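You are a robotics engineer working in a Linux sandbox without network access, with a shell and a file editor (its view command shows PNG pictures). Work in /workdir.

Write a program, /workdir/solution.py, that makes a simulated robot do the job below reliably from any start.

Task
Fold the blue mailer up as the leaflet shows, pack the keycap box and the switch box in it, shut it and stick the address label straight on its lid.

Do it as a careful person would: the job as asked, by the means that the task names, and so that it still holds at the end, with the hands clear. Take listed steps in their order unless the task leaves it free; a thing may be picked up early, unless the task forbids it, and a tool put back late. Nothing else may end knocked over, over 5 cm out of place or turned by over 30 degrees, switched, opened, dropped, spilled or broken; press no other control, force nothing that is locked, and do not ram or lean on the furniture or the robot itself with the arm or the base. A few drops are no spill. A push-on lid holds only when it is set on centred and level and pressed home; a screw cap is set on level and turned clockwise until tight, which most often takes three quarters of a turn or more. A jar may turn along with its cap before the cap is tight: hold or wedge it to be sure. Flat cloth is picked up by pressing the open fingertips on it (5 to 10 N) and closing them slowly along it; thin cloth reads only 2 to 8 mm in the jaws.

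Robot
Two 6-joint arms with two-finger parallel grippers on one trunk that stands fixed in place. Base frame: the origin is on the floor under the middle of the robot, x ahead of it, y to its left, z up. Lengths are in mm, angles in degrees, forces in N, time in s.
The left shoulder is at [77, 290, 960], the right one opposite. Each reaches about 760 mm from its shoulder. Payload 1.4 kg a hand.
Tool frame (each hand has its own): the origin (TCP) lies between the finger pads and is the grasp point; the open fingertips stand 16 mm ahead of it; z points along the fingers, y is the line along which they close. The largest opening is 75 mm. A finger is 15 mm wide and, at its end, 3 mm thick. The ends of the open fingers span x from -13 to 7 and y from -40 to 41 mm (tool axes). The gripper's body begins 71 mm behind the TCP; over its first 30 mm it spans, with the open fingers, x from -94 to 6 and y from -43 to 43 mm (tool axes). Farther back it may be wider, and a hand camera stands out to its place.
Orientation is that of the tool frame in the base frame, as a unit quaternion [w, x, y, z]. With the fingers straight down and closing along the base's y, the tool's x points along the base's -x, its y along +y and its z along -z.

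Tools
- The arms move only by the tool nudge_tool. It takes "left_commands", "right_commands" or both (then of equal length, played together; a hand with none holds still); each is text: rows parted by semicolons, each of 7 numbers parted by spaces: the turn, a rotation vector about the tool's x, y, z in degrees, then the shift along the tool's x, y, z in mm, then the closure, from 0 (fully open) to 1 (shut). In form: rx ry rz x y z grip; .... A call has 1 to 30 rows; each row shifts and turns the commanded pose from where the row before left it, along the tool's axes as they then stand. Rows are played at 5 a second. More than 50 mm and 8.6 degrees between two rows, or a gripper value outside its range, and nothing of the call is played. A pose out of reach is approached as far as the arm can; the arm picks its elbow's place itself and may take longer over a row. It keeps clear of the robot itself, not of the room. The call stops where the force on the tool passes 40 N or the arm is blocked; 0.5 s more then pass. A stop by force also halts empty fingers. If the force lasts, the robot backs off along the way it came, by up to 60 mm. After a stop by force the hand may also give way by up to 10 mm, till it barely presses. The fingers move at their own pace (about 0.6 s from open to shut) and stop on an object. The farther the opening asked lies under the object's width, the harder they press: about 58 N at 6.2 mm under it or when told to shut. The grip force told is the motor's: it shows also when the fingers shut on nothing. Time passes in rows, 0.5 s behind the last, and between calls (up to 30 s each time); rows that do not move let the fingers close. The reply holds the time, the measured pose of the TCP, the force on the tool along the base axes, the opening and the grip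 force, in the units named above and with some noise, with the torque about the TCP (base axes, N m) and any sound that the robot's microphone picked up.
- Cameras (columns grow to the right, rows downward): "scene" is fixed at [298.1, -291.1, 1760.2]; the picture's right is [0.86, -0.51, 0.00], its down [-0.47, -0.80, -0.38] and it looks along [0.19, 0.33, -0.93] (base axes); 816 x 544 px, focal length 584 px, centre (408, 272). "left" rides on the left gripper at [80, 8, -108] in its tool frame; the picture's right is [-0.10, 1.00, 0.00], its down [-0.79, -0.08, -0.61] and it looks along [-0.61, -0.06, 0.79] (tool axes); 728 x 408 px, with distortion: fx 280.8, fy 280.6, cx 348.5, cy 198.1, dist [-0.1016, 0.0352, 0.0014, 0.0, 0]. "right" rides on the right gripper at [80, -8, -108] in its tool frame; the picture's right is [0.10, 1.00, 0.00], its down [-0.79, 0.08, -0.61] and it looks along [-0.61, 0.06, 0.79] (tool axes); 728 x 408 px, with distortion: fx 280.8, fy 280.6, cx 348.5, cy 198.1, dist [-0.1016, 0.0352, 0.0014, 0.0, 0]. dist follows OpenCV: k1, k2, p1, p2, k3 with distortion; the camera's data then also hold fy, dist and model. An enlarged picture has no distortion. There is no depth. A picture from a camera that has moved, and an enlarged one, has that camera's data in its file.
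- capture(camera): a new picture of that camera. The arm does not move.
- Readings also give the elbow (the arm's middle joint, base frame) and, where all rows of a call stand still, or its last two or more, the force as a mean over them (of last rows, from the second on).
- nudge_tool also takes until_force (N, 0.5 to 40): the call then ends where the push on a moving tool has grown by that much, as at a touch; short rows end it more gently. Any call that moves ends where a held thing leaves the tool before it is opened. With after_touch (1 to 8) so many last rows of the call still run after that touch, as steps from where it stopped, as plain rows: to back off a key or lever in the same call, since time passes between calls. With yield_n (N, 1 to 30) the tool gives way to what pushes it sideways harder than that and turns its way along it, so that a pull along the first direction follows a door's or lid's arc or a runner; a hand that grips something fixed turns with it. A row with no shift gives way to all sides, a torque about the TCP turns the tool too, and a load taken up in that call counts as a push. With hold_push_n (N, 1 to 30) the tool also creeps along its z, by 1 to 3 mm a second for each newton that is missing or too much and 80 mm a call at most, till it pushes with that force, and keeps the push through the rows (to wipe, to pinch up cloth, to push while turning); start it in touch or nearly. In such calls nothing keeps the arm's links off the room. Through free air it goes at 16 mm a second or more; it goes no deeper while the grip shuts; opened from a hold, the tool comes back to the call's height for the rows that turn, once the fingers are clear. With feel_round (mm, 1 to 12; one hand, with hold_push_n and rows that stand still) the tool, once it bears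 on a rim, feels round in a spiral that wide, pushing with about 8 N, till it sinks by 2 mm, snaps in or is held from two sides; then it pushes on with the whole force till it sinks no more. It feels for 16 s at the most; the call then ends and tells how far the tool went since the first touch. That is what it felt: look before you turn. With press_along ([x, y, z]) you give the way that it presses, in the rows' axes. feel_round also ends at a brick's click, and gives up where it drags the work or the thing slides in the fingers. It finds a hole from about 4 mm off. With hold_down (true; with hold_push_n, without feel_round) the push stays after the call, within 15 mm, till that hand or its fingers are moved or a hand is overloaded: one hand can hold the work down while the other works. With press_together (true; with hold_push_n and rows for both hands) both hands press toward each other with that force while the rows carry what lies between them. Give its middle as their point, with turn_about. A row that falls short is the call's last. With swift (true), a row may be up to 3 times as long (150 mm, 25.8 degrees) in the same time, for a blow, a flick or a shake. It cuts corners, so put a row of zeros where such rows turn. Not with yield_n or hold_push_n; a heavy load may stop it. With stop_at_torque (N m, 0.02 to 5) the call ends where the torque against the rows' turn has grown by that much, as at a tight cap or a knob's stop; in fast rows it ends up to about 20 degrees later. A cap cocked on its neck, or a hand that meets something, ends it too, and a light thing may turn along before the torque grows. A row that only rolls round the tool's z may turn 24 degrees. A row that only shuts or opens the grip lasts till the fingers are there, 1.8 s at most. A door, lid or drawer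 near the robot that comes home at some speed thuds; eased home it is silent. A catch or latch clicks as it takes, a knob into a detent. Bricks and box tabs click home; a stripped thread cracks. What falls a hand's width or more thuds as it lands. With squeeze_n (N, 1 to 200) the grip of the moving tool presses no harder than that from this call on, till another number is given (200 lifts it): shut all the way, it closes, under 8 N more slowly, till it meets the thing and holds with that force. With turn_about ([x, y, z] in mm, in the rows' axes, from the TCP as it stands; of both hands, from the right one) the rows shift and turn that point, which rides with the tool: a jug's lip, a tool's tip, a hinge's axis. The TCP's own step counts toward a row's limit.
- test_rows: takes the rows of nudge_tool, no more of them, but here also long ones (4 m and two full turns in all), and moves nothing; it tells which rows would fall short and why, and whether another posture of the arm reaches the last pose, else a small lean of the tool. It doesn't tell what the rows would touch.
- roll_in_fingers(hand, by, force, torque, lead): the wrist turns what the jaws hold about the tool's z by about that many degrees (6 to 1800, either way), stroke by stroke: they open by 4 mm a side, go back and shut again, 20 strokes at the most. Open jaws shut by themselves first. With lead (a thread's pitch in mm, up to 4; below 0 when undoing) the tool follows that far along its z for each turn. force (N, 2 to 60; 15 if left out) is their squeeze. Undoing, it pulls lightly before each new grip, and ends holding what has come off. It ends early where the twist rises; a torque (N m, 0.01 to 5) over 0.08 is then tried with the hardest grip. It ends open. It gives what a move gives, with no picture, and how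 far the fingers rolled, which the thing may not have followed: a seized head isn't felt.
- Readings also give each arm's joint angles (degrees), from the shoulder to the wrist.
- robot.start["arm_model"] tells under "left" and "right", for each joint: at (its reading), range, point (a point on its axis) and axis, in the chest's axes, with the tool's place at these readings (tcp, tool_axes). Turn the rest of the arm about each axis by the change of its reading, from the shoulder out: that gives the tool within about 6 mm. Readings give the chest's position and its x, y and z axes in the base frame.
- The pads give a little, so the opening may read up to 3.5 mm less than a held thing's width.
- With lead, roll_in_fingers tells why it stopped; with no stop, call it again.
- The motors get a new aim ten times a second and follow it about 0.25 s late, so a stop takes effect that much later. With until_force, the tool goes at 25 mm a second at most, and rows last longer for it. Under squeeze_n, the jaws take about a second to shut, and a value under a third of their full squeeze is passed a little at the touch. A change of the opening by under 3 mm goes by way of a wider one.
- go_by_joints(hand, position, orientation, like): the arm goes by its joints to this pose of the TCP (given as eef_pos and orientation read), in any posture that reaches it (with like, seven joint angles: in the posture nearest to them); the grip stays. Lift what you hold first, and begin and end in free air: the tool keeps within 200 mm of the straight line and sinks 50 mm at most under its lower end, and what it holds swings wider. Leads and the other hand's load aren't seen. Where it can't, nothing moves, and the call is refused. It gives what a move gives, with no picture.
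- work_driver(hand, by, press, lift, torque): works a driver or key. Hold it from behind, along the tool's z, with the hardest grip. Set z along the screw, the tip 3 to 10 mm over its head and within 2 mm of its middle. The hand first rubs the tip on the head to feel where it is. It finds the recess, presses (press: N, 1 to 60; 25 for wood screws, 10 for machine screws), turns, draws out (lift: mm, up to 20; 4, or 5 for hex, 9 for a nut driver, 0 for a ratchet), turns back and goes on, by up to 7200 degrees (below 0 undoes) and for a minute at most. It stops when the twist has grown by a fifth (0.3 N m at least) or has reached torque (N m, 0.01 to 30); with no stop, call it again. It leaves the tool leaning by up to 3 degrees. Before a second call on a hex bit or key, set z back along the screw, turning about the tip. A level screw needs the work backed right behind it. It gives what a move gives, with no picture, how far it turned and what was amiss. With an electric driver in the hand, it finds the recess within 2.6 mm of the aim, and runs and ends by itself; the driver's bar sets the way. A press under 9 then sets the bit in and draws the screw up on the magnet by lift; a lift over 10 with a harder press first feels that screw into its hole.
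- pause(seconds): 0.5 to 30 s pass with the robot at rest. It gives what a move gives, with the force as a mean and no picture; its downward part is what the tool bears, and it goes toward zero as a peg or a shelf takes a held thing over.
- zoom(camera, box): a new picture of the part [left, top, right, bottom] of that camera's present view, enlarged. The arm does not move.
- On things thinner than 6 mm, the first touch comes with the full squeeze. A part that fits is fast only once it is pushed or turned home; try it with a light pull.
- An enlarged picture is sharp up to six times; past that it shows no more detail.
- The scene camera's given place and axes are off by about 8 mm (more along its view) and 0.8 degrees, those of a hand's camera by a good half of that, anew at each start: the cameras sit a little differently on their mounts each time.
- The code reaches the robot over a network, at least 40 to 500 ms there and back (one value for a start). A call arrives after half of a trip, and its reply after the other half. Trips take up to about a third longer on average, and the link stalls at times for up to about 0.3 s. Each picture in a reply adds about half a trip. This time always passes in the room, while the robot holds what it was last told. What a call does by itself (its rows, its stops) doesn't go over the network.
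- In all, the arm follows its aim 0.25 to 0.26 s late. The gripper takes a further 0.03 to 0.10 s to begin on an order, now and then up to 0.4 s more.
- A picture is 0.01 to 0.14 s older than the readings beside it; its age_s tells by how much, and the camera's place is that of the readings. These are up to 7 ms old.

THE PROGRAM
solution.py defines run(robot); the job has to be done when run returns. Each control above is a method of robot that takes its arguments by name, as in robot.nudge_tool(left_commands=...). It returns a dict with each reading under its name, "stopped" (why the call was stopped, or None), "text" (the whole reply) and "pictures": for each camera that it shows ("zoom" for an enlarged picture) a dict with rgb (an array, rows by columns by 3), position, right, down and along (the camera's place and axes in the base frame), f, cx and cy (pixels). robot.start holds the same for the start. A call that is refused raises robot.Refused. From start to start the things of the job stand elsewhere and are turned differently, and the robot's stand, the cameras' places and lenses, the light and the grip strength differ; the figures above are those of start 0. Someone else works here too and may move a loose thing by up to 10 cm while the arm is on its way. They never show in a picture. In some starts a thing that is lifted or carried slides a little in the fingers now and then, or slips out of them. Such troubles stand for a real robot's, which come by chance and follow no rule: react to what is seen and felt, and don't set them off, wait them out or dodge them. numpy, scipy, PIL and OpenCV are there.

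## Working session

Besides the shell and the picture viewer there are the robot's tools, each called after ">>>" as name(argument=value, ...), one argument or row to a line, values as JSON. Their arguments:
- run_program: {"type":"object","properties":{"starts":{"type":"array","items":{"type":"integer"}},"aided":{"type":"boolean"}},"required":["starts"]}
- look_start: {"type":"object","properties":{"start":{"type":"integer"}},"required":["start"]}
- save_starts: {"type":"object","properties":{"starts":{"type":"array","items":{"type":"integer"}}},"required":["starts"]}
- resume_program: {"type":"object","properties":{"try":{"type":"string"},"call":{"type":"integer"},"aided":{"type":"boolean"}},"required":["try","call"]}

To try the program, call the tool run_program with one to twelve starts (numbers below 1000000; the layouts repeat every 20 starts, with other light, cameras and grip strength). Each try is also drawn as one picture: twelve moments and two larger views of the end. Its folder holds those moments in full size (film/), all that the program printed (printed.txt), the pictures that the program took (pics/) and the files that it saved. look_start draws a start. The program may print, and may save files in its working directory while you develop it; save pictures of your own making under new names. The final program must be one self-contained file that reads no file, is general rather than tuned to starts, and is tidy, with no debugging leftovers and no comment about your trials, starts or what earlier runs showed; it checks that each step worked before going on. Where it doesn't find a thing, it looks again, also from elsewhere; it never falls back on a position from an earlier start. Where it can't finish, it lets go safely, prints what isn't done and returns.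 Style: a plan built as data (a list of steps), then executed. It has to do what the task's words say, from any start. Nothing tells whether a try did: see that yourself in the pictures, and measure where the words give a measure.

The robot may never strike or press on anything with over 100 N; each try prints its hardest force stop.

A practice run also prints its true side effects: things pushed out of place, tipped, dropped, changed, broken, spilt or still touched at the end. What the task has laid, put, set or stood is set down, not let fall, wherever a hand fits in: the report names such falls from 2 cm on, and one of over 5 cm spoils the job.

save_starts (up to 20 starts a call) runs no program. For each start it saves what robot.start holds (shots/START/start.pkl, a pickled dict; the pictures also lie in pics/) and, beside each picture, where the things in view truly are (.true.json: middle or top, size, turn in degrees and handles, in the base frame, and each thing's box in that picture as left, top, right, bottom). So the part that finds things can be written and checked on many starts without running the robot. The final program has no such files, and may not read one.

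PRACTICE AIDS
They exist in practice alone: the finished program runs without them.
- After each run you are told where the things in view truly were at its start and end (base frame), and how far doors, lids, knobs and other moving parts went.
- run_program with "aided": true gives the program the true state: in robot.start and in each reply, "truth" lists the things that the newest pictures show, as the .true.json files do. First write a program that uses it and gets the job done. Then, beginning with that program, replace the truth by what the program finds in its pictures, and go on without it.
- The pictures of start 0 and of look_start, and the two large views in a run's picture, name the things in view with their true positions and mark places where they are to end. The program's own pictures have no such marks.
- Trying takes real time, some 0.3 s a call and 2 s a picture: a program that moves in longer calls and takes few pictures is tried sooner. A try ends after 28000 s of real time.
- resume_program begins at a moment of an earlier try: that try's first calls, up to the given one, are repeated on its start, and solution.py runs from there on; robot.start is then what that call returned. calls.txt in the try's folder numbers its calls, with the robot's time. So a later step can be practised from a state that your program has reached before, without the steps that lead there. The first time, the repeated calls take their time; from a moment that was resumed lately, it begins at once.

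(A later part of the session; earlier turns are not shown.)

```bash
cd /workdir && cat src/kin.py src/room.py src/belief.py
```

```text
import re

import numpy as np
import cv2
from scipy import ndimage
from scipy.spatial.distance import cdist
from scipy.spatial.transform import Rotation

# ---------------------------------------------------------------- poses

def sin(degrees):
    return np.sin(np.radians(degrees))


def cos(degrees):
    return np.cos(np.radians(degrees))


def unit(v):
    v = np.asarray(v, float)
    return v / np.linalg.norm(v)


def rot(rotvec_deg):
    return cv2.Rodrigues(np.radians(np.asarray(rotvec_deg, float)))[0]


def rotvec(R):
    return np.degrees(Rotation.from_matrix(R).as_rotvec())


def cross(a, b):
    return a[..., (1, 2, 0)] * b[..., (2, 0, 1)] - a[..., (2, 0, 1)] * b[..., (1, 2, 0)]


def pose(R=np.eye(3), p=(0, 0, 0)):
    T = np.zeros(R.shape[:-2] + (4, 4))
    T[..., :3, :3], T[..., :3, 3], T[..., 3, 3] = R, p, 1
    return T


def inv(T):
    return pose(T[:3, :3].T, -T[:3, :3].T @ T[:3, 3])


def apply(T, points):
    """Points as one pose, or each of a stack of poses, places them."""
    return np.asarray(points, float) @ T[..., :3, :3].swapaxes(-1, -2) + (T[:, None, :3, 3] if T.ndim > 2 else T[:3, 3])


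def hinge(point, axis, degrees):
    """The turn about a line, as a pose."""
    R = rot(np.asarray(axis, float) * degrees)
    return pose(R, np.asarray(point, float) - R @ point)


def blend(A, B, s):
    turn = rot(s * rotvec(A[:3, :3].T @ B[:3, :3]))
    return pose(A[:3, :3] @ turn, (1 - s) * A[:3, 3] + s * B[:3, 3])


def wrap(degrees, period=360.0):
    return (degrees + period / 2) % period - period / 2


# ---------------------------------------------------------------- arm kinematics

SIGN = {"left": 1, "right": -1}
OTHER = {"left": "right", "right": "left"}
JOINT_RANGE = np.array([[-148, 173], [-88, 118], [2, 175], [-88, 88], [2, 178], [-118, 118]], float)
FOOT = {side: np.array([60.0, 300 * s, 960]) for side, s in SIGN.items()}
X, Y, Z = np.eye(3)


def forward(side, q):
    """The tool pose, the joint points and the joint axes at joint angles q, or at each of a stack of them."""
    s = SIGN[side]
    swing, shoulder, elbow, wrist, yaw, roll = np.radians(q).T[..., None]
    out = np.cos(swing) * X - s * np.sin(swing) * Y
    across = cross(Z, out)
    pitches = np.array([shoulder, shoulder + elbow, shoulder + elbow + wrist])
    ahead, below = np.sin(pitches) * out + np.cos(pitches) * Z, np.cos(pitches) * out - np.sin(pitches) * Z
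    at = np.cumsum([FOOT[side] + 0 * out, 20 * out, 264 * ahead[0], 245 * ahead[1] - 60 * below[1], 74 * ahead[2], 0 * out], 0)
    z = np.sin(yaw) * ahead[2] - s * np.cos(yaw) * across
    x = np.cos(roll) * below[2] - s * np.sin(roll) * cross(z, below[2])
    along = np.array([0 * out - s * Z, across, across, across, -s * below[2], -s * z])
    return pose(np.stack([x, cross(z, x), z], -1), at[4] + 44 * x + 166.3 * z), at, along


def inverse(side, T):
    """Joint angles for a tool pose, and the least room to a joint's limit in degrees (below 0: out of reach)."""
    s = SIGN[side]
    x, z = T[..., :3, 0], T[..., :3, 2]
    wrist = T[..., :3, 3] - 44 * x - 166.3 * z - FOOT[side]
    bearing = np.arctan2(wrist[..., 1], wrist[..., 0])
    out = np.cos(bearing)[..., None] * X + np.sin(bearing)[..., None] * Y
    pitch = np.arctan2((z * out).sum(-1), z[..., 2]) % (2 * np.pi)
    r, h = (wrist * out).sum(-1) - 20 - 74 * np.sin(pitch), wrist[..., 2] - 74 * np.cos(pitch)
    upper, fore, kink = 264.0, np.hypot(60, 245), np.arctan2(60, 245)
    cosine = (r * r + h * h - upper ** 2 - fore ** 2) / (2 * upper * fore)
    bend = np.arccos(cosine.clip(-1, 1))
    shoulder = np.arctan2(r, h) - np.arctan2(fore * np.sin(bend), upper + fore * np.cos(bend))
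    below = np.cos(pitch)[..., None] * out - np.sin(pitch)[..., None] * Z
    roll = np.arctan2((cross(below, x) * z).sum(-1), (below * x).sum(-1))
    yaw = np.arccos((s * cross(z, out)[..., 2]).clip(-1, 1))
    q = np.degrees([-s * bearing, shoulder, bend + kink, pitch - shoulder - bend - kink, yaw, -s * roll]).T
    stretch = np.degrees(bend) - 12 - 100 * np.maximum(cosine - 1, 0)
    return q, np.minimum(stretch, np.minimum(q - JOINT_RANGE[:, 0], JOINT_RANGE[:, 1] - q).min(-1))


def read_pose(reply, side):
    w, x, y, z = reply[side + "_orientation"]
    return pose(Rotation.from_quat([x, y, z, w]).as_matrix(), reply[side + "_eef_pos"])


def read_joints(reply, side):
    return np.delete(np.array(reply[side + "_joint angles"], float), 2)


# ---------------------------------------------------------------- keeping clear

class Block:
    """A box-shaped thing: the pose of its middle and its size."""

    def __init__(self, T, size):
        self.T, self.size = T, np.asarray(size, float)

    def distance(self, points):
        x, y, z = (np.abs((points - self.T[:3, 3]) @ self.T[:3, :3]) - self.size / 2).T
        outside = np.sqrt(np.maximum(x, 0) ** 2 + np.maximum(y, 0) ** 2 + np.maximum(z, 0) ** 2)
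        return (outside + np.minimum(np.maximum(np.maximum(x, y), z), 0)).T

    def balls(self):
        """Balls that cover a flat block."""
        x, y = self.size[:2] / 2 - 7
        return np.array([(*apply(self.T, (u, v, 0)), 13.0) for u in np.linspace(-x, x, 3) for v in np.linspace(-y, y, 5)])


TABLE = Block(pose(p=(500, 0, TABLE_Z - 100)), (2000, 2000, 200))
TRUNK = [Block(pose(p=(0, 0, 840)), (322, 800, 120)), Block(pose(p=(-40, 0, 1300)), (90, 90, 900))]


class Clutter:
    """The table's top, and all on it that isn't bare wood, as high as one picture allows it to be."""

    HALF, CELL, LAYERS = 85, 8.0, 32

    def __init__(self, view, camera, known):
        self.frame = standing(WORKSPACE, 0)
        planes = [inv(camera) @ self.frame @ pose(p=(0, 0, layer * self.CELL)) for layer in range(self.LAYERS)]
        image, shown = plan_view(view, planes[0], self.HALF, self.CELL)
        wood = cv2.morphologyEx((is_wood(image) & (chroma(image)[0] < -0.3) & shown).astype(np.uint8), cv2.MORPH_OPEN, np.ones((3, 3)))
        _, blobs, stats, _ = cv2.connectedComponentsWithStats(wood)
        top = np.zeros_like(wood)
        cv2.fillConvexPoly(top, cv2.convexHull(cv2.findNonZero(wood * (stats[blobs, cv2.CC_STAT_AREA] > 100))), 1)
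        self.inland = (ndimage.distance_transform_edt(top) - ndimage.distance_transform_edt(1 - top)) * self.CELL
        for points in known:
            outline = cv2.convexHull(np.int32(view.project(apply(inv(camera), points))))
            cv2.drawContours(view.open, [outline], 0, 0, -1)
            cv2.drawContours(view.open, [outline], 0, 0, 9)
        layers = [plan_view(view, plane, self.HALF, self.CELL) for plane in planes]
        filled = np.logical_and.accumulate([~is_wood(image) & (shown | (layer > 0)) for layer, (image, shown) in enumerate(layers)])
        self.gaps = (ndimage.distance_transform_edt(~(filled & (self.inland > 20))) - 0.5) * self.CELL

    def cells(self, points):
        return np.moveaxis(apply(inv(self.frame), points)[..., ::-1] / self.CELL + (0, self.HALF, self.HALF), -1, 0)

    def distance(self, points):
        above = np.maximum(points[..., 2] - TABLE_Z - self.LAYERS * self.CELL, 0)
        return ndimage.map_coordinates(self.gaps, self.cells(points), order=1, mode="nearest") + above

    def support(self, points):
        """How far inside the table's edge points lie."""
        return ndimage.map_coordinates(self.inland, self.cells(points)[1:], order=1, mode="nearest")


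def panel_blocks(T, angles):
    blocks = []
    for name, P in panel_poses(angles).items():
        low, high = np.min(PANELS[name][3], 0), np.max(PANELS[name][3], 0)
        blocks.append(Block(T @ P @ pose(p=(*(low + high) / 2, 0)), (*(high - low), CARD)))
    return blocks


def make_hand():
    """Balls that fill the hand: x, y, z, radius, and the way they move as the jaws open."""
    finger = [(2, -6, 2, 2), (10, -14, 2, 3), (19, -22, 2.5, 4), (28, -30, 3.3, 4), (37, -38, 5, 4), (47, -47, 7.5, 4), (64, -88, 11.5, 5)]
    balls = [(x, s * r, 16 - back, r, s) for back, end, r, count in finger for x in np.linspace(end + r, 6 - r, count) for s in (-1, 1)]
    balls += [(x, y, z, 14, 0) for x in (-82, -57, -31, -6) for y in (-31, 0, 31) for z in (-72, -90)]
    balls += [(x, 0, -104, 10, 0) for x in (20, 40, 60)] + [(81, 0, -109, 21, 0)] + [(-44, 0, z, 31, 0) for z in (-115, -140, -166)]
    return np.array(balls, float)


HAND = make_hand()
BULKY = (HAND[:, 4] == 0).sum() + 10    # so many of an arm's last balls are not in its fingers
NO_LOAD = np.zeros((0, 4))


def arm_balls(side, q, opening, load=NO_LOAD):
    """The balls (x, y, z, radius) that fill a hand, its load, its wrist and its forearm."""
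    T, at, along = forward(side, q)
    fore, out = (at[3] - at[2]) / 252, along[4] * SIGN[side]
    hand_balls = apply(T, np.concatenate([load[:, :3], HAND[:, :3] + HAND[:, 4:] * Y * opening / 2]))
    wrist = [at[3], at[4] + 61 * out, at[3] + 0.18 * (at[4] - at[3]) + 36 * out]
    backward = 0.14 * cross(fore, along[2]) - fore
    middles = np.concatenate([hand_balls, np.stack(wrist + [at[3] + back * backward for back in range(40, 221, 30)], -2)], -2)
    radii = np.concatenate([load[:, 3], HAND[:, 3], [54, 37, 34] + [35] * 7])
    return np.concatenate([middles, radii[:, None] + 0 * middles[..., :1]], -1)


def shading_balls(side, q, opening):
    """Balls that cover all of an arm, as a camera sees it."""
    at = forward(side, q)[1]
    links = [(*(a + s * (b - a)), r) for a, b, r in ((at[1], at[2], 62), (at[2], at[3], 50)) for s in np.linspace(0, 1, 6)]
    return np.r_[arm_balls(side, q, opening) + (0, 0, 0, 5), links]


def shaded(eye, points, balls):
    """Whether balls hide each point from an eye."""
    rays, middles = points - eye, balls[:, :3] - eye
    along = rays @ middles.T / np.linalg.norm(rays, axis=1, keepdims=True)
    return ((middles ** 2).sum(1) - along ** 2 < balls[:, 3] ** 2).any(1)


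def clearance(balls, blocks, other=None):
    """The least gap from an arm's balls to the blocks and to the other arm's balls."""
    middles, radii = balls[..., :3], balls[..., 3]
    gaps = [(block.distance(middles) - radii).min(-1) for block in blocks]
    if other is not None:
        gaps.append(((cdist(middles.reshape(-1, 3), other[:, :3]) - other[:, 3]).min(-1).reshape(radii.shape) - radii).min(-1) - 10)
    return np.min(gaps, 0)


def route(side, start, end, openings, load, blocks, other):
    """Joint angles to pass on a clear way from start to end; None if no such way is found."""
    gap = lambda q: min(clearance(arm_balls(side, q, opening, load), blocks, other) for opening in openings)
    least = min(gap(start), gap(end), 18) - 3

    def clear(a, b):
        way = np.linspace(a, b, int(np.abs(b - a).max() / 2.5) + 2)
        return all(clearance(arm_balls(side, way, opening, load), blocks, other).min() > least for opening in openings)

    if clear(start, end):
        return [end]
    random = np.random.default_rng(0)
    trees = [[start]], [[end]]
    for attempt in range(400):
        grown, far = trees[attempt % 2], trees[1 - attempt % 2]
        branch, spread = grown[random.integers(len(grown))], min(25 + attempt, 90)
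        T = blend(forward(side, branch[-1])[0], forward(side, far[0][0])[0], max(0, random.uniform(-0.5, 0.6)))
        shift = spread * (random.normal(size=3) * 0.8 + (-0.2, 0.5 * SIGN[side], 0.9))
        q, margin = inverse(side, pose(p=shift) @ T @ pose(rot(random.normal(size=3) * spread / 8)))
        if margin < 5 or gap(q) < least + 8 or not clear(branch[-1], q):
            continue
        grown.append(branch + [q])
        for meeting in sorted(far, key=lambda way: np.abs(way[-1] - q).max() + 15 * len(way))[:3]:
            if clear(q, meeting[-1]):
                return (grown[-1] + meeting[::-1])[::1 - 2 * (attempt % 2)][1:]
    return None


# ---------------------------------------------------------------- what is known of the robot and the mailer

LINK_MASSES = (1.2, 0.9, 0.45, 0.4, 0.6)


def gravity_torque(side, q):
    T, at, along = forward(side, q)
    places = np.array([(at[1] + at[2]) / 2, (at[2] + at[3]) / 2, (at[3] + at[4]) / 2, at[4], apply(T, (-44, 0, -90))])
    moments = cross(places - at[:, None], np.outer(LINK_MASSES, -9.81e-3 * Z)) @ along[..., None]
    return np.triu(moments[..., 0], -1).sum(1)


class Belief:
    """A Kalman filter over the errors of the arms and cameras, the mailer's place and its creases' angles."""

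    def __init__(self):
        blocks = {"scene": ([0] * 6, [9, 9, 12, 0.8, 0.8, 0.8]), "mailer": ([0] * 3, [30, 30, 6])}
        blocks.update({name: ([0], [0.05]) for name in CREASES})
        for side in SIGN:
            blocks[side + " offset"] = ([0] * 6, [1.2, 1.2, 1.2, 2, 2, 2])
            blocks[side + " sag"] = ([0, 0.05, 0.25, 0.2, 0, 0], [0.01, 0.1, 0.2, 0.5, 0.5, 0.01])
            blocks[side + " base"] = ([0] * 6, [5, 5, 4, 0.4, 0.4, 0.1])
            blocks[side + " mount"] = ([0] * 6, [4, 4, 6, 0.4, 0.4, 0.4])
        ends = np.cumsum([len(mean) for mean, _ in blocks.values()])
        self.index = {name: np.arange(end - len(blocks[name][0]), end) for name, end in zip(blocks, ends)}
        self.x = np.concatenate([mean for mean, _ in blocks.values()]).astype(float)
        self.P = np.diag(np.concatenate([spread for _, spread in blocks.values()]) ** 2)

    def get(self, name, x=None):
        return (self.x if x is None else x)[self.index[name]]

    def expect(self, name, mean, spread):
        """Forget what was known of a block and put this guess in its place."""
        i = self.index[name]
        self.x[i] = mean
        self.P[i, :] = self.P[:, i] = 0
        self.P[i, i] = np.square(spread)

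    def loosen(self, name, spread):
        i = self.index[name]
        self.P[i, i] += np.square(spread)

    def spread(self, name):
        return np.sqrt(self.P[self.index[name], self.index[name]])

    def mailer(self, x=None):
        return standing(self.get("mailer", x))

    def angles(self, x=None):
        return {name: self.get(name, x)[0] for name in CREASES}

    def base(self, side, x=None):
        foot = pose(p=FOOT[side])
        return foot @ twist(self.get(side + " base", x)) @ inv(foot)

    def bend(self, side, torque, x=None):
        return self.get(side + " offset", x) + self.get(side + " sag", x) * torque

    def tool(self, side, q, x=None, torque=None):
        """The true tool pose at the joint readings q."""
        torque = gravity_torque(side, q) if torque is None else torque
        return self.base(side, x) @ forward(side, q + self.bend(side, torque, x))[0]

    def joints(self, side, T):
        """The joint readings at which the tool truly is at T."""
        q = inverse(side, inv(self.base(side)) @ T)[0]
        return q - self.bend(side, gravity_torque(side, q))

    def camera(self, view):
        """A function from the state to the true pose of the camera that took a picture."""
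        name, q = view.name, view.q
        if name == "scene":
            return lambda x=None: view.told @ twist(self.get("scene", x))
        mount, torque = inv(forward(name, q)[0]) @ view.told, gravity_torque(name, q)
        return lambda x=None: self.tool(name, q, x, torque) @ mount @ twist(self.get(name + " mount", x))

    def jacobian(self, measure):
        here = measure(self.x)
        return np.stack([(measure(self.x + 0.01 * e) - here) / 0.01 for e in np.eye(len(self.x))], 1)

    def observe(self, miss, noise):
        """Take in that miss(state) is zero but for noise."""
        H = self.jacobian(miss)
        gain = self.P @ H.T @ np.linalg.inv(H @ self.P @ H.T + np.eye(len(H)) * noise ** 2)
        self.x = self.x - gain @ miss(self.x)
        self.P = self.P - gain @ H @ self.P

    def see_mailer(self, view):
        """Fit the mailer to a picture. The fit is taken in, and True is given, if enough of its edges were found."""
        camera = self.camera(view)
        T = inv(camera()) @ self.mailer()
        loose = [crease for crease in CREASES if self.spread(crease) > 0.3]
        creases = np.array([self.index[crease][0] for crease in loose], int)

        def measure(x):
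            D = inv(T) @ inv(camera(x)) @ self.mailer(x)
            return np.r_[D[:3, 3], rotvec(D[:3, :3]), (x - self.x)[creases]]

        H = self.jacobian(measure)
        play = [0.2] * 3 + [0.1] * 3 if view.name == "scene" else [0.6] * 3 + [0.2] * 3
        S = H @ self.P @ H.T + np.diag(np.square(play + [0.02] * len(loose)))
        L, angles = np.linalg.cholesky(S), self.angles()

        def model(u):
            y = L @ u
            return T @ twist(y), {**angles, **dict(zip(loose, self.x[creases] + y[6:]))}

        doubt = 2.5 * np.sqrt(np.diag(S)).max() * view.focal[0] / np.linalg.norm(T[:3, 3])
        reaches = [reach for reach in (60, 45, 32, 22, 14, 8) if reach < 1.5 * doubt] + [5, 3]
        u, cov, self.fits = fit_outline(view, model, len(S), reaches)
        if self.fits.sum() < max(30, 0.5 * len(self.fits)):
            return False
        gain = self.P @ H.T @ np.linalg.inv(S)
        self.x = self.x + gain @ L @ u
        self.P = self.P - gain @ (S - L @ cov @ L.T) @ gain.T
        self.P = (self.P + self.P.T) / 2
        return True
```

```bash
cd /workdir && cat src/vision.py src/find.py
```

```text
# ---------------------------------------------------------------- pictures

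WOOD = np.array([140.0, 120.0, 90.0])    # pictures are balanced so that the table has this colour


class View:
    """A picture with its lens; points are given in the camera's own frame."""

    def __init__(self, name, picture, q=None, gain=1.0):
        self.name, self.q = name, q
        self.rgb = (np.asarray(picture["rgb"]) * gain).astype(np.float32)
        self.told = pose(Rotation.from_matrix(np.c_[picture["right"], picture["down"], picture["along"]]).as_matrix(),
                         picture["position"])
        self.focal = np.array([picture["f"], picture.get("fy", picture["f"])])
        self.centre = np.array([picture["cx"], picture["cy"]]) - 0.5
        self.dist = np.asarray(picture.get("dist", np.zeros(5)), float)
        self.size = np.array(self.rgb.shape[1::-1])
        self.open = np.ones(self.rgb.shape[:2], np.uint8)

    def project(self, points):
        points = np.asarray(points, float)
        xy = np.clip(points[..., :2] / np.maximum(points[..., 2:], 1.0), -3, 3)
        x, y = xy[..., 0], xy[..., 1]
        k1, k2, p1, p2, k3 = self.dist
        r2 = np.minimum(x * x + y * y, 3.5)
        radial = 1 + r2 * (k1 + r2 * (k2 + r2 * k3))
        bent = np.stack([x * radial + 2 * p1 * x * y + p2 * (r2 + 2 * x * x),
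                         y * radial + 2 * p2 * x * y + p1 * (r2 + 2 * y * y)], -1)
        return bent * self.focal + self.centre

    def sample(self, pixels, image=None):
        pixels = pixels.astype(np.float32)
        return cv2.remap(self.rgb if image is None else image, pixels[..., 0], pixels[..., 1], cv2.INTER_LINEAR)

    def shows(self, pixels):
        return self.sample(pixels, self.open) > 0

    def cover(self, middles, radii):
        """Mark what lies behind these balls as hidden."""
        ahead = middles[:, 2] > radii + 20
        for pixel, radius in zip(self.project(middles[ahead]), radii[ahead] * self.focal[0] / middles[ahead, 2]):
            cv2.circle(self.open, (int(pixel[0]), int(pixel[1])), int(radius) + 1, 0, -1)


def chroma(rgb):
    """Logarithms of blue over red and of blue over green."""
    logs = np.log(rgb + 4.0)
    return logs[..., 2] - logs[..., 0], logs[..., 2] - logs[..., 1]


def is_blue(rgb):
    over_red, over_green = chroma(rgb)
    return (over_red > 0.42) & (over_green > 0.17)


def is_wood(rgb):
    over_red, over_green = chroma(rgb)
    return (over_red < -0.2) & (over_red > -1.0) & (over_green < -0.13) & (over_green - over_red < 0.4)


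def is_teal(rgb):
    over_red, over_green = chroma(rgb)
    return (over_red - over_green > 0.4) & (over_green < 0.17) & (over_green > -0.3)


def is_orange(rgb):
    over_red, over_green = chroma(rgb)
    return (over_green - over_red > 0.38) & (over_red < -0.8)


def is_white(rgb):
    return (np.abs(chroma(rgb)[0]) < 0.25) & (rgb[..., 2] > 1.15 * WOOD[2])


def face_depths(eye, rays, poses):
    """For each panel, the multiple of each ray at which it meets the panel's near face; inf where it misses."""
    depths = []
    for number, P in enumerate(poses.values()):
        start, along = (eye - P[:3, 3]) @ P[:3, :3], rays @ P[:3, :3]
        depth = (np.sign(start[2]) * CARD / 2 - start[2]) / (along[..., 2] + 1e-9)
        depths.append(np.where((depth > 0) & (panel_at(start + depth[..., None] * along) == number), depth, np.inf))
    return np.array(depths)


def outline_points(view, T, angles, parts=tuple(PANELS)):
    """The edge samples at which the camera should see blue card end, against the table or a cut edge.

    Gives their indices among the parts' samples, their pixels and the normals that point away from the blue.
    """
    poses, eye = panel_poses(angles), inv(T)[:3, 3]
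    points = np.concatenate([apply(poses[name], EDGES[name][0]) for name in parts])
    tangents = np.concatenate([EDGES[name][1] @ poses[name][:3, :3].T for name in parts])
    cut = np.concatenate([EDGES[name][2] for name in parts])
    owner = np.repeat([list(PANELS).index(name) for name in parts], [len(EDGES[name][2]) for name in parts])
    rays = points - eye
    distance = np.linalg.norm(rays, axis=1)
    pixel = np.maximum(distance / view.focal[0], 0.3)
    across = np.cross(tangents, rays)
    square = np.linalg.norm(across, axis=1) / distance
    across /= (square * distance + 1e-9)[:, None]
    thickness = np.repeat(points[1::2] - points[::2], 2, axis=0)
    to_twin = (thickness * across).sum(1) * np.tile([1, -1], len(points) // 2)
    across *= np.where(to_twin < 0, -1, 1)[:, None]
    cut_shows = cut & ((np.cross(tangents, thickness) * rays).sum(1) < 0)

    depths = face_depths(eye, rays + np.array([-5, -2, 2, 5])[:, None, None] * pixel[:, None] * across, poses)
    blue = np.isfinite(depths).any(0)
    depths[owner, :, np.arange(len(points))] = np.inf
    hidden = (1 - depths.min((0, 1))) * distance > 5
    on_cut = cut_shows & blue[:2].all(0) & ((np.abs(to_twin) > 3 * pixel) | ~blue[2:].any(0))
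    on_rim = ~cut_shows & ~blue[:2].any(0) & (blue[3] | ~cut)

    here = view.project(apply(T, points))
    keep = np.flatnonzero((on_cut | on_rim) & ~hidden & (square > 0.3) & view.shows(here[None])[0])
    normals = view.project(apply(T, (points + across * np.where(on_cut, 1, -1)[:, None])[keep])) - here[keep]
    return keep, here[keep], normals / (np.linalg.norm(normals, axis=1, keepdims=True) + 1e-9)


def find_edges(view, pixels, normals, reach):
    """How far along each normal the nearest step from blue to brown lies; nan where there is none."""
    if not len(pixels):
        return np.zeros(0)
    steps = np.arange(-reach - 4, reach + 4.1, 0.5)
    line = pixels[:, None] + steps[:, None] * normals[:, None]
    line = sum(view.sample(line + aside * normals[:, None, ::-1] * (1, -1)) for aside in (-3, 0, 3)) / 3
    blue, brown, red = is_blue(line), chroma(line)[0] < -0.18, line[..., 0]
    count = len(steps) - 16

    def part(values, shift):
        return values[:, 8 + shift:8 + shift + count]

    low, mid, high = (part(red, shift + 2) - part(red, shift - 2) for shift in (-1, 0, 1))
    good = ((part(blue, -8) | part(blue, -5)) & (part(brown, 8) | part(brown, 5) | part(brown, 3)) & (mid >= low) & (mid > high)
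            & (mid > 0.3 * (part(red, 7) - part(red, -7))) & (mid > 8))
    shifts = steps[8:8 + count] + 0.25 * (high - low) / np.maximum(2 * mid - low - high, 1e-3)
    best = np.where(good, np.abs(shifts), np.inf).argmin(1)
    rows = np.arange(len(pixels))
    return np.where(good[rows, best], shifts[rows, best], np.nan)


def fit_outline(view, model, count, reaches):
    """Fit so many parameters with standard normal priors, so that the model's edges meet the picture's.

    model(x) gives the mailer's pose in the camera and the creases' angles.
    Gives x, its covariance, and for each edge sample whether it fits.
    """
    x = np.zeros(count)
    for reach in reaches:
        chosen, pixels, normals = outline_points(view, *model(x))
        targets = pixels + find_edges(view, pixels, normals, reach)[:, None] * normals

        def misses(x):
            T, angles = model(x)
            points = np.concatenate([apply(T @ P, EDGES[name][0]) for name, P in panel_poses(angles).items()])
            return np.nan_to_num(((view.project(points[chosen]) - targets) * normals).sum(1), nan=1e3)

        miss = misses(x)
        J = np.stack([(misses(x + 0.01 * e) - miss) / 0.01 for e in np.eye(count)], 1)
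        dx = np.zeros(count)
        for scale in np.array([1, 0.6, 0.4, 0.3, 0.25, 0.25]) * reach:
            weight = 1 / (1 + ((miss + J @ dx) / scale) ** 2) ** 2 / (2 * scale) ** 2
            H = J.T @ (J * weight[:, None]) + np.eye(count)
            dx = -np.linalg.solve(H, J.T @ (weight * miss) + x)
        x = x + dx
    return x, np.linalg.inv(H), np.abs(misses(x)) < 2


def scan_crease(view, T, angles, crease, candidates):
    """The candidate angle at which most edges of a panel and its ears are found; None if too few are at any."""
    parts = [name for name in PANELS if name == crease or name.endswith(crease + " ear")]
    reach = max(2, round(1.5 * view.focal[0] / np.linalg.norm(T[:3, 3])))
    scores = []
    for angle in candidates:
        found = np.isfinite(find_edges(view, *outline_points(view, T, {**angles, crease: angle}, parts)[1:], reach))
        scores.append(found.sum() - 0.4 * (~found).sum())
    smooth = np.convolve(scores, (0.25, 0.5, 0.25), "same")
    return candidates[smooth.argmax()] if max(scores) >= 4 else None


def twist(x):
    """A small pose from a shift and a rotation vector."""
    return pose(rot(x[3:6]), x[:3])


# ---------------------------------------------------------------- finding things

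BOXES = {"keycap box": ((46, 86, 17), is_teal), "switch box": ((42, 76, 17), is_orange)}
LABEL = (56, 80)
FEEDER = (120, 118, 75)
LABEL_TO_FEEDER = 43.0
WORKSPACE = (440.0, 10.0, -90.0)
TABLE_Z = 740.0


def standing(site, height=CARD / 2):
    """The level pose over the table at a site (x, y and yaw), or at each of a stack of sites."""
    site = np.asarray(site, float)
    return pose(Rotation.from_rotvec(np.radians(site * Z)).as_matrix(), site * (1, 1, 0) + (TABLE_Z + height) * Z)


def site_of(T):
    return np.array([T[0, 3], T[1, 3], np.degrees(np.arctan2(T[1, 0], T[0, 0]))])


def rectangle(width, depth, y=0.0, z=0.0):
    return np.array([(-1, -1, 0), (1, -1, 0), (1, 1, 0), (-1, 1, 0)]) * (width / 2, depth / 2, 0) + (0, y, z)


def cuboid(size):
    """The corners of a box that hangs below its frame's origin."""
    return np.r_[rectangle(*size[:2]), rectangle(*size[:2], z=-size[2])]


def plan_view(view, T, half, cell):
    """The picture redrawn on the xy plane of a pose in the camera (rows along y, columns along x), and where it is open."""
    y, x = np.mgrid[-half:half + 1, -half:half + 1] * cell
    points = apply(T, np.stack([x, y, 0 * x], -1))
    pixels = view.project(points)
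    pixels[points[..., 2] < 0.45 * np.linalg.norm(points, axis=-1)] = -10
    return view.sample(pixels), view.shows(pixels)


def white_balance(view):
    """The gains that give the table its standard colour in a camera's pictures."""
    image, shown = plan_view(view, inv(view.told) @ standing(WORKSPACE), 55, 5.0)
    wood = image[shown & is_wood(image)]
    return WOOD / np.median(wood, 0) if len(wood) > 100 else np.ones(3)


def search(view, camera, guess, evidence, shapes, span, turns, cell, rim, ground=None):
    """Slide and turn a thing in the plane of a guessed pose till it best matches the picture.

    evidence(rgb) is above 0 on the thing and below 0 off it; it is weighed on the shapes and on a rim or ground round them.
    Gives the pose and the match, which is 1 at best.
    """
    eye = apply(inv(guess), camera[:3, 3])

    def seen(shape, turn):
        points = shape @ rot((0, 0, turn)).T
        return (eye + (points - eye) * eye[2] / (eye[2] - points[:, 2:]))[:, :2] / cell

    everything = np.concatenate(shapes + ([] if ground is None else [ground]))
    width, slack = int(rim / cell + 0.5), int(span / cell)
    size = int(max(np.abs(seen(everything, turn)).max() for turn in turns)) + width + 1
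    image, shown = plan_view(view, inv(camera) @ guess, size + slack, cell)
    weights = (evidence(image) * shown).astype(np.float32)
    best = (-np.inf,)
    for turn in turns:
        inside = np.zeros((2 * size + 1, 2 * size + 1), np.float32)
        for shape in shapes:
            cv2.fillConvexPoly(inside, cv2.convexHull(np.int32((seen(shape, turn) + size) * 16)), 1.0, shift=4)
        around = cv2.dilate(inside, np.ones((2 * width + 1, 2 * width + 1)))
        if ground is not None:
            cv2.fillConvexPoly(around, np.int32(seen(ground, turn) + size), 1.0)
        around = np.maximum(around - inside, 0)
        match = cv2.matchTemplate(weights, (inside / inside.sum() - around / around.sum()) / 2, cv2.TM_CCORR)
        row, column = np.unravel_index(match.argmax(), match.shape)
        best = max(best, (match.max(), (column - slack) * cell, (row - slack) * cell, turn))
    return guess @ pose(rot((0, 0, best[3])), (best[1], best[2], 0)), best[0]


def refine(view, camera, guess, evidence, shapes):
    return search(view, camera, guess, evidence, shapes, 10, np.arange(-7, 8), 0.7, 5)


def find_mailer(view, camera, guess, angles, span, turns):
    shapes = [apply(P, EDGES[name][0]) for name, P in panel_poses(angles).items()]
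    return search(view, camera, guess, lambda rgb: 1.0 * is_blue(rgb) - is_wood(rgb), shapes, span, turns, 5.0, 15)


def find_box(view, camera, guess, name, span):
    """The pose of a box's top and the match."""
    size, coloured = BOXES[name]

    def evidence(rgb):
        mask = coloured(rgb).astype(np.uint8)
        for contour in cv2.findContours(mask, cv2.RETR_EXTERNAL, cv2.CHAIN_APPROX_SIMPLE)[0]:
            cv2.fillConvexPoly(mask, cv2.convexHull(contour), 1)
        return 2.0 * mask - 1

    rough = search(view, camera, guess, evidence, [cuboid(size)], span, np.arange(-90, 90, 7.5), 3.0, 9)[0]
    return refine(view, camera, rough, evidence, [cuboid(size)])


def find_label(view, camera, guess, span, turns, on_feeder=False):
    """The pose of the label and the match."""
    ground = rectangle(*FEEDER[:2], y=LABEL_TO_FEEDER) if on_feeder else None

    def paper(rgb):
        return np.where(is_white(rgb), 1.0, np.where(is_wood(rgb), -0.5, -1.0))

    def shine(rgb):
        return np.log(cv2.morphologyEx(rgb.min(-1), cv2.MORPH_CLOSE, np.ones((7, 7))) / WOOD[2] + 0.5)

    rough, match = search(view, camera, guess, paper, [rectangle(*LABEL)], span, turns, 3.0, 9, ground)
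    return refine(view, camera, rough, lambda rgb: shine(rgb) - 0.5, [rectangle(*LABEL)])[0], match


def find_fingertip(view, near, up):
    """The pixel of a dark fingertip's apex in front of blue card, near a guess; None if it isn't plain."""
    scale = view.focal[0] / 150
    across = np.array([-up[1], up[0]])
    along, aside = np.arange(-22, 14, 0.1), np.arange(-18, 18, 0.1)
    pixels = near + scale * (along[:, None, None] * up + aside[None, :, None] * across)
    patch = cv2.GaussianBlur(view.sample(pixels), (0, 0), 1.5)
    blueness = patch[..., 2] - patch[..., 0]
    finger = chroma(patch)[0] < 0.62 * np.median(chroma(patch[-100:])[0])
    _, blobs = cv2.connectedComponents(cv2.morphologyEx(finger.astype(np.uint8), cv2.MORPH_OPEN, np.ones((7, 7))))
    roots = blobs[0][blobs[0] > 0]
    if not len(roots) or np.median(blueness[-100:]) < 15:
        return None
    rows, columns = np.nonzero(blobs == np.bincount(roots).argmax())
    end = rows > rows.max() - 15
    if rows.max() > len(along) - 10 or np.ptp(columns[end]) > 50:
        return None
    return pixels[rows.max(), int(round(columns[end].mean()))]
```

```bash
cd /workdir && B=076 TO=4 ./show 0 0 2 | head -60; B=076 ./show 4 4 9 1
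```

```text
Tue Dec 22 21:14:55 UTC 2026
=== runs/076_start0
## 0 find the mailer call 0 t 0 cpu 1
  4 s 281/308 453,61,-123 err 11,-18,-1 
## 1 calibrate the left arm call 4 t 2.5 cpu 2
  7 l UNSEEN 52/179 453,61,-123 err 11,-18,-1 
  9 l UNSEEN 83/174 453,61,-123 err 11,-18,-1 
  11 l UNSEEN 73/201 453,61,-123 err 11,-18,-1 
  13 l 135/172 441,67,-122 err -1,-12,0 
TROUBLE 1 Trouble("the left hand's camera didn't see enough") ['calibrate:raise Trouble(f"the {side} hand\'s camera']
  15 peek failed 441,67,-122 err -1,-12,0 
=== runs/076_start2
## 0 find the mailer call 0 t 0 cpu 1
  4 s 205/290 248,106,-79 err 9,3,0 
## 1 calibrate the left arm call 4 t 3.6 cpu 2
  7 l 93/145 239,105,-79 err -0,2,0 
TROUBLE 1 Trouble("the left hand's camera didn't see enough") ['calibrate:raise Trouble(f"the {side} hand\'s camera']
  9 peek failed 239,105,-79 err -0,2,0 
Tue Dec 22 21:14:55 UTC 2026
=== runs/076_start4
## 4 raise the front wall call 27 t 38.2 cpu 5
   site 335,-35,-60 14
  29 l 113/128 326,-39,-59 err 1,4,0 
   site 335,-35,-60 14
  32 s 215/266 335,-34,-58 err 1,4,-0 
  35 l 76/96 334,-34,-58 err 0,4,-0 
     left pinch 38 aim -25,-74,-0 is -25,-77,-2 lag [-0.3  3.9  2.2 -3.5  1.1 -0.3] w 62.3
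     left pinch 39 aim -25,-71,20 is -22,-64,16 lag [ 0.1  2.1  0.7 -1.9  1.9 -1. ] w 40.3
     left pinch 40 aim -25,-64,15 is -23,-56,3 lag [-0.2  1.2  0.6 -0.6  0.8 -0.8] w 0.0
  42 l 90/106 338,-33,-59 err 1,2,0 front=4/2
     left pinch 45 aim -25,-74,1 is -26,-73,-2 lag [-0.5  4.1  1.9 -3.2 -0.9 -0.4] w 66.5
     left pinch 46 aim -25,-70,20 is -22,-60,13 lag [ 0.3  1.7  1.1 -1.9  1.3 -0.8] w 33.9
     left pinch 47 aim -25,-62,13 is -24,-56,5 lag [-0.2  1.4  0.5 -1.5  1.6 -0.6] w 0.7
  49 l 84/98 342,-30,-59 err 0,1,0 front=10/8
     left pinch 52 aim -25,-75,1 is -28,-74,-2 lag [-0.7  4.1  1.6 -3.4 -0.1 -0.5] w 63.6
     left pinch 53 aim -25,-70,20 is -26,-67,18 lag [-0.1  2.3  0.2 -2.7  2.1 -1.4] w 48.2
     left pinch 54 aim -25,-67,18 is -25,-61,10 lag [-0.1  1.4  0.5 -1.5  1.1 -0.8] w 19.1
  56 l 93/104 343,-28,-59 err -1,2,0 front=13/10
     left pinch 59 aim -25,-74,1 is -27,-74,-2 lag [-0.7  4.1  1.6 -3.2 -0.4 -0.7] w 63.7
     left pinch 60 aim -25,-70,20 is -24,-61,9 lag [ 0.   1.4  0.8 -1.7  1.1 -0.4] w 17.6
     left pinch 61 aim -25,-56,7 is -24,-55,3 lag [-0.8  2.   0.1 -1.5  2.2 -1.2] w 0.0
  63 l 85/102 345,-27,-59 err -1,2,0 front=10/10
     left pinch 66 aim -25,-74,1 is -27,-74,-2 lag [-0.7  4.1  1.7 -3.2 -0.3 -0.4] w 63.4
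     left pinch 67 aim -25,-70,20 is -26,-65,17 lag [-0.   2.1  0.5 -2.9  1.8 -1.4] w 46.0
     left pinch 68 aim -25,-67,17 is -23,-59,8 lag [-0.2  1.4  0.8 -1.3  0.7 -0.5] w 14.8
  70 l 91/101 347,-25,-59 err -1,2,-0 front=13/11
     left pinch 73 aim -25,-74,1 is -25,-73,-2 lag [-0.6  3.9  2.  -3.2 -0.4 -0.4] w 64.4
     left pinch 74 aim -25,-70,20 is -22,-62,14 lag [ 0.   2.   0.7 -1.8  1.5 -1.1] w 34.6
     left pinch 75 aim -25,-62,13 is -22,-57,5 lag [-0.4  1.6  0.6 -1.2  1.4 -0.9] w 0.0
  77 l 80/101 353,-21,-59 err -2,2,-0 front=10/10
     left pinch 80 aim -25,-74,1 is -25,-74,-2 lag [-0.7  3.8  2.2 -3.4 -0.4 -0.7] w 63.1
     left pinch 81 aim -25,-70,20 is -23,-64,14 lag [-0.1  1.8  0.9 -2.2  1.5 -1.4] w 38.2
     left pinch 82 aim -25,-64,14 is -22,-57,4 lag [-0.3  1.3  0.5 -0.8  1.4 -0.7] w 0.1
  84 l 85/102 358,-18,-60 err -0,2,0 
     left pinch 87 aim -25,-74,1 is -26,-74,-3 lag [-0.7  3.9  1.9 -3.2 -0.4 -0.5] w 62.1
     left pinch 88 aim -25,-70,20 is -25,-67,17 lag [-0.2  2.1  0.4 -2.8  1.9 -1.3] w 47.1
     left pinch 89 aim -25,-67,17 is -23,-59,5 lag [-0.1  1.3  0.1 -0.5  0.9 -0.5] w 0.0
  91 l 83/99 363,-14,-60 err 0,2,-0 
     left pinch 94 aim -25,-74,1 is -25,-73,-2 lag [-0.5  3.8  2.  -3.2 -0.6 -0.4] w 64.3
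     left pinch 95 aim -25,-70,20 is -24,-65,17 lag [-0.1  2.4  0.2 -2.5  1.8 -1.3] w 46.4
     left pinch 96 aim -25,-67,17 is -24,-60,9 lag [-0.1  1.6  0.4 -1.5  1.  -0.8] w 18.4
  98 l 92/101 365,-13,-61 err -0,1,0 front=14/13
     left pinch 101 aim -25,-74,1 is -26,-73,-2 lag [-0.7  3.8  1.8 -3.2 -0.7 -0.6] w 63.4
     left pinch 102 aim -25,-70,20 is -23,-62,12 lag [-0.   1.9  0.6 -2.1  1.2 -0.9] w 30.1
     left pinch 103 aim -25,-61,12 is -23,-56,5 lag [-0.4  1.9  0.3 -1.6  1.6 -0.8] w 2.8
  105 l 76/100 366,-11,-61 err -1,1,-0 front=8/11
TROUBLE 4 Trouble("the front flap doesn't come up") ['raise_flap:raise Trouble(f"the {flap} flap doesn\'t ']
  106 peek failed 366,-11,-61 err -1,1,-0 
=== runs/076_start9
## 4 raise the front wall call 25 t 27.0 cpu 4
   site 320,40,-82 7
  27 l 138/148 318,4,-78 err 1,-7,-1 
   site 320,40,-82 7
  30 s 239/250 319,31,-81 err 1,-7,-1 
  33 l 96/111 319,31,-81 err 1,-7,-1 
     left pinch 36 aim -25,-74,-0 is -26,-77,-1 lag [-0.1  3.6  0.8 -3.  -1.  -0. ] w 64.9
     left pinch 37 aim -25,-71,20 is -24,-63,17 lag [ 0.1  2.2 -0.3 -3.3  0.1 -1.3] w 43.4
     left pinch 38 aim -25,-66,16 is -22,-59,10 lag [-0.3  1.4  0.4 -2.7  0.9 -0.9] w 23.6
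  40 l 103/114 319,32,-81 err 1,-7,-1 
     left pinch 43 aim -25,-74,-0 is -26,-76,-0 lag [-0.   3.4  1.3 -3.4 -1.1 -0.4] w 63.4
     left pinch 44 aim -25,-71,20 is -25,-64,17 lag [-0.   2.1 -0.  -3.8  0.2 -1.4] w 45.6
     left pinch 45 aim -25,-66,17 is -22,-60,11 lag [-0.3  1.8 -0.1 -2.3  0.8 -1.1] w 26.1
  47 l 94/109 320,34,-81 err 1,-7,-1 front=7/6
     left pinch 50 aim -25,-73,1 is -24,-75,0 lag [-0.4  3.2  1.3 -3.2 -2.3 -0.5] w 64.5
     left pinch 51 aim -25,-70,20 is -22,-63,17 lag [-0.1  2.1  0.2 -3.5  0.4 -1.3] w 45.6
     left pinch 52 aim -25,-66,17 is -23,-60,10 lag [-0.1  1.4  0.1 -2.3  1.  -0.7] w 19.5
  54 l 93/110 323,35,-82 err 0,-8,-1 front=11/10
     left pinch 57 aim -25,-74,1 is -26,-74,-0 lag [-0.6  3.   0.9 -2.9 -2.4 -0.7] w 65.1
     left pinch 58 aim -25,-70,20 is -22,-63,16 lag [ 0.   1.8  0.3 -3.6  0.5 -1.1] w 38.7
     left pinch 59 aim -25,-64,14 is -20,-57,7 lag [-0.3  1.6 -0.1 -1.7  1.3 -1. ] w 12.9
  61 l 95/112 327,37,-82 err 1,-7,-1 front=14/13
     left pinch 64 aim -25,-74,1 is -25,-74,-0 lag [-0.7  3.   1.1 -2.9 -2.3 -0.7] w 63.5
     left pinch 65 aim -25,-70,20 is -21,-63,15 lag [-0.1  2.1 -0.1 -3.1  0.7 -1.2] w 39.7
     left pinch 66 aim -25,-64,15 is -20,-58,9 lag [-0.4  2.  -0.3 -1.8  1.3 -1. ] w 20.2
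  68 l 102/113 332,39,-82 err 0,-8,-1 
     left pinch 71 aim -25,-74,1 is -25,-73,-0 lag [-0.5  3.2  0.8 -2.5 -2.2 -0.5] w 63.8
     left pinch 72 aim -25,-70,20 is -23,-63,18 lag [-0.1  1.9  0.7 -4.4  0.2 -1.3] w 46.9
     left pinch 73 aim -25,-67,17 is -21,-59,12 lag [-0.1  1.6  0.4 -2.4  0.7 -0.9] w 27.8
  75 l 98/115 334,41,-82 err 0,-8,-1 front=18/17
     left pinch 78 aim -25,-73,1 is -26,-73,-0 lag [-0.6  3.   1.  -2.9 -2.4 -0.7] w 63.3
     left pinch 79 aim -25,-70,20 is -25,-66,19 lag [-0.3  2.2  0.  -4.8  0.3 -1.4] w 51.3
     left pinch 80 aim -25,-69,19 is -25,-66,20 lag [-0.4  1.8  0.4 -4.4  0.3 -1.1] w 51.3
  82 l 99/117 339,41,-82 err -0,-8,-1 front=27/28
     left pinch 85 aim -25,-70,1 is -26,-68,-1 lag [-0.4  2.9  1.1 -2.5 -2.5 -0.2] w 57.7
     left pinch 86 aim -25,-68,18 is -24,-61,17 lag [-0.1  2.6 -0.1 -3.9 -0.2 -1.6] w 44.1
     left pinch 87 aim -25,-66,16 is -24,-60,18 lag [-0.2  2.4  0.2 -3.8  0.1 -1.1] w 43.8
  89 l 94/118 345,41,-82 err -0,-8,-0 front=36/37
     left pinch 92 aim -25,-67,1 is -25,-67,-1 lag [-0.5  3.1  1.  -2.2 -2.4 -0.3] w 56.0
     left pinch 93 aim -25,-58,9 is -22,-56,10 lag [-0.3  2.2  0.4 -5.1  1.  -1.3] w 25.0
     left pinch 94 aim -25,-59,10 is -22,-52,5 lag [-0.   0.3  0.9 -2.8 -0.  -0.8] w 2.6
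  97 l 126/137 342,41,-83 err 0,-7,-1 front=72/71
## 5 raise the tuck flap call 97 t 132.5 cpu 9
   site 275,25,-45 15
  99 l 124/139 343,42,-82 err 1,-6,-0 
   site 275,25,-45 16
  102 s UNSEEN 7/316 275,25,-45 err -14,-14,26 
  105 l UNSEEN 2/112 275,25,-45 err -11,-15,26 
     left pinch 108 aim 0,224,-0 is 0,226,-1 lag [ 0.4  2.5  2.1 -3.9 -2.   0.3] w 57.7
     left pinch 109 aim 0,220,20 is 0,213,11 lag [-0.3  1.7  0.9 -1.  -2.5  1. ] w 21.6
     left pinch 110 aim -0,211,10 is 2,208,4 lag [ 0.1  1.5  0.  -0.1 -2.5  1.1] w 0.0
  112 l UNSEEN 3/111 275,25,-45 err -13,-18,26 tuck=8/0
  113 s UNSEEN 9/319 275,25,-45 err -13,-18,26 tuck=8/0
  116 s 288/302 289,37,-72 err 1,-6,-1 tuck=-0
  118 l 201/215 289,37,-72 err 1,-6,-1 
   site 275,25,-45 16
  120 l 128/135 289,37,-72 err 1,-6,-1 
   site 275,25,-45 16
  123 s UNSEEN 9/270 275,25,-45 err 2,-9,23 
     left pinch 127 aim 0,224,-0 is 1,224,-1 lag [ 0.3  2.7  1.7 -3.6 -1.6  0.2] w 48.9
     left pinch 128 aim -0,220,20 is -1,213,9 lag [-0.2  1.6  0.7 -0.7 -2.3  0.9] w 17.0
     left pinch 129 aim -0,209,8 is -1,208,2 lag [ 0.2  1.5 -0.2 -0.2 -2.9  1.1] w 0.0
  131 l UNSEEN 9/109 275,25,-45 err -4,-14,24 tuck=8/0
  132 s UNSEEN 13/315 275,25,-45 err -4,-14,24 tuck=8/0
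  135 s 284/302 280,33,-69 err 1,-6,-0 tuck=-0
  137 l 204/210 280,33,-69 err 1,-6,-0 
     left pinch 140 aim 0,224,-0 is 2,226,-0 lag [ 0.4  3.8  1.4 -2.5 -2.5  0.4] w 61.0
     left pinch 141 aim 0,220,20 is 0,215,16 lag [-0.3  2.3  1.3  0.8 -3.6  0.6] w 36.2
     left pinch 142 aim -0,216,15 is 1,209,3 lag [-0.2  1.3  0.7  2.  -1.9  0.8] w 0.0
  144 l 92/110 276,35,-69 err 2,-2,-0 
     left pinch 147 aim 0,224,-0 is 4,226,-0 lag [ 0.1  3.   2.9 -3.4 -2.6  0.3] w 59.6
     left pinch 148 aim 0,220,20 is 2,215,17 lag [-0.5  2.4  1.3  0.9 -3.8  0.4] w 40.5
     left pinch 149 aim -0,217,17 is 2,212,8 lag [-0.2  1.5  1.2  1.4 -2.2  0.8] w 14.2
  151 l 95/112 273,32,-70 err 4,-3,-1 tuck=9/8
     left pinch 154 aim -0,223,1 is 2,221,-0 lag [ 0.3  3.6  1.6 -2.7 -0.9  0. ] w 59.3
     left pinch 155 aim -0,220,20 is 0,212,16 lag [-0.5  2.5  1.1  0.5 -3.4  0.4] w 35.6
     left pinch 156 aim 0,216,15 is 2,211,10 lag [-0.2  1.8  1.2  1.1 -2.7  1. ] w 15.9
  158 l 93/112 267,27,-70 err 4,-2,-1 
     left pinch 161 aim 0,223,1 is 2,220,-0 lag [ 0.5  3.3  2.1 -3.3 -1.2  0.5] w 61.7
     left pinch 162 aim -0,220,20 is 1,214,17 lag [-0.5  2.4  1.3  0.6 -3.8  0.5] w 40.0
     left pinch 163 aim -0,217,16 is 1,211,9 lag [-0.3  1.7  1.   1.  -2.4  1. ] w 16.5
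  165 l 96/112 264,26,-70 err 3,-2,-0 tuck=16/17
     left pinch 168 aim 0,223,1 is 1,219,-1 lag [ 0.4  3.5  1.6 -3.  -1.3  0.6] w 60.5
     left pinch 169 aim -0,220,19 is 0,213,17 lag [-0.6  2.5  1.2  0.2 -3.9  0.3] w 40.9
     left pinch 170 aim 0,217,17 is 1,210,10 lag [-0.4  1.9  0.7  1.1 -2.2  1.3] w 17.6
  172 l 95/113 261,25,-70 err 3,-3,-0 tuck=20/21
     left pinch 175 aim -0,222,1 is 1,219,-1 lag [ 0.5  3.3  1.8 -3.1 -1.3  0.7] w 57.7
     left pinch 176 aim 0,219,19 is 1,214,14 lag [-0.3  2.3  1.1  1.1 -3.2  0.9] w 31.0
     left pinch 177 aim -0,214,13 is 2,209,7 lag [-0.3  1.6  1.3  1.  -2.7  1.2] w 11.3
  179 l 94/111 258,24,-71 err 3,-2,-0 
     left pinch 182 aim -0,222,1 is 1,219,-1 lag [ 0.5  3.6  1.3 -2.7 -1.3  0.6] w 57.9
     left pinch 183 aim 0,219,19 is 0,213,19 lag [-0.4  3.   1.3 -0.1 -3.6  0.2] w 44.3
     left pinch 184 aim -0,219,18 is -0,214,19 lag [-0.2  2.7  1.1 -0.2 -3.1  0.6] w 44.2
  186 l 91/109 255,24,-72 err 3,-2,-0 tuck=36/34
     left pinch 189 aim 0,219,1 is 1,217,-1 lag [ 0.6  3.1  2.3 -3.5 -1.4  0.7] w 55.6
     left pinch 190 aim -0,210,9 is 1,209,15 lag [-0.2  3.1  1.9 -0.6 -4.8  0.5] w 35.4
     left pinch 191 aim -0,216,15 is 0,211,16 lag [-1.   0.8  0.7  0.2 -4.9 -0.2] w 35.8
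  193 l 93/109 252,25,-74 err 3,-2,-1 tuck=49/47
TROUBLE 5 Trouble("the tuck flap doesn't come up") ['raise_flap:raise Trouble(f"the {flap} flap doesn\'t ']
  194 peek failed 252,25,-74 err 3,-2,-1 
=== runs/076_start1
## 4 raise the front wall call 23 t 28.0 cpu 4
   site 320,130,-82 13
  25 l 123/128 291,116,-97 err -10,-1,1 
   site 320,130,-82 13
  28 s 213/224 310,126,-92 err -10,-0,0 
  31 l 55/95 310,125,-92 err -10,-1,0 
   ! 33 ["left hand out of reach, approached as far as the arm can: row 1 (row 1: the arm would meet the robot's body; short by 15.0 mm and 1.0 degrees)"]
TROUBLE 4 Trouble('the left arm was stopped (out of reach)') ['raise_flap:self.stroke(side, [down.but(z * Z) for z', 'stroke:self.move(side, [aim.placed(self.arms[si', 'move:self.play(side, self.steps
  34 peek failed 310,125,-92 err -10,-1,0 
```

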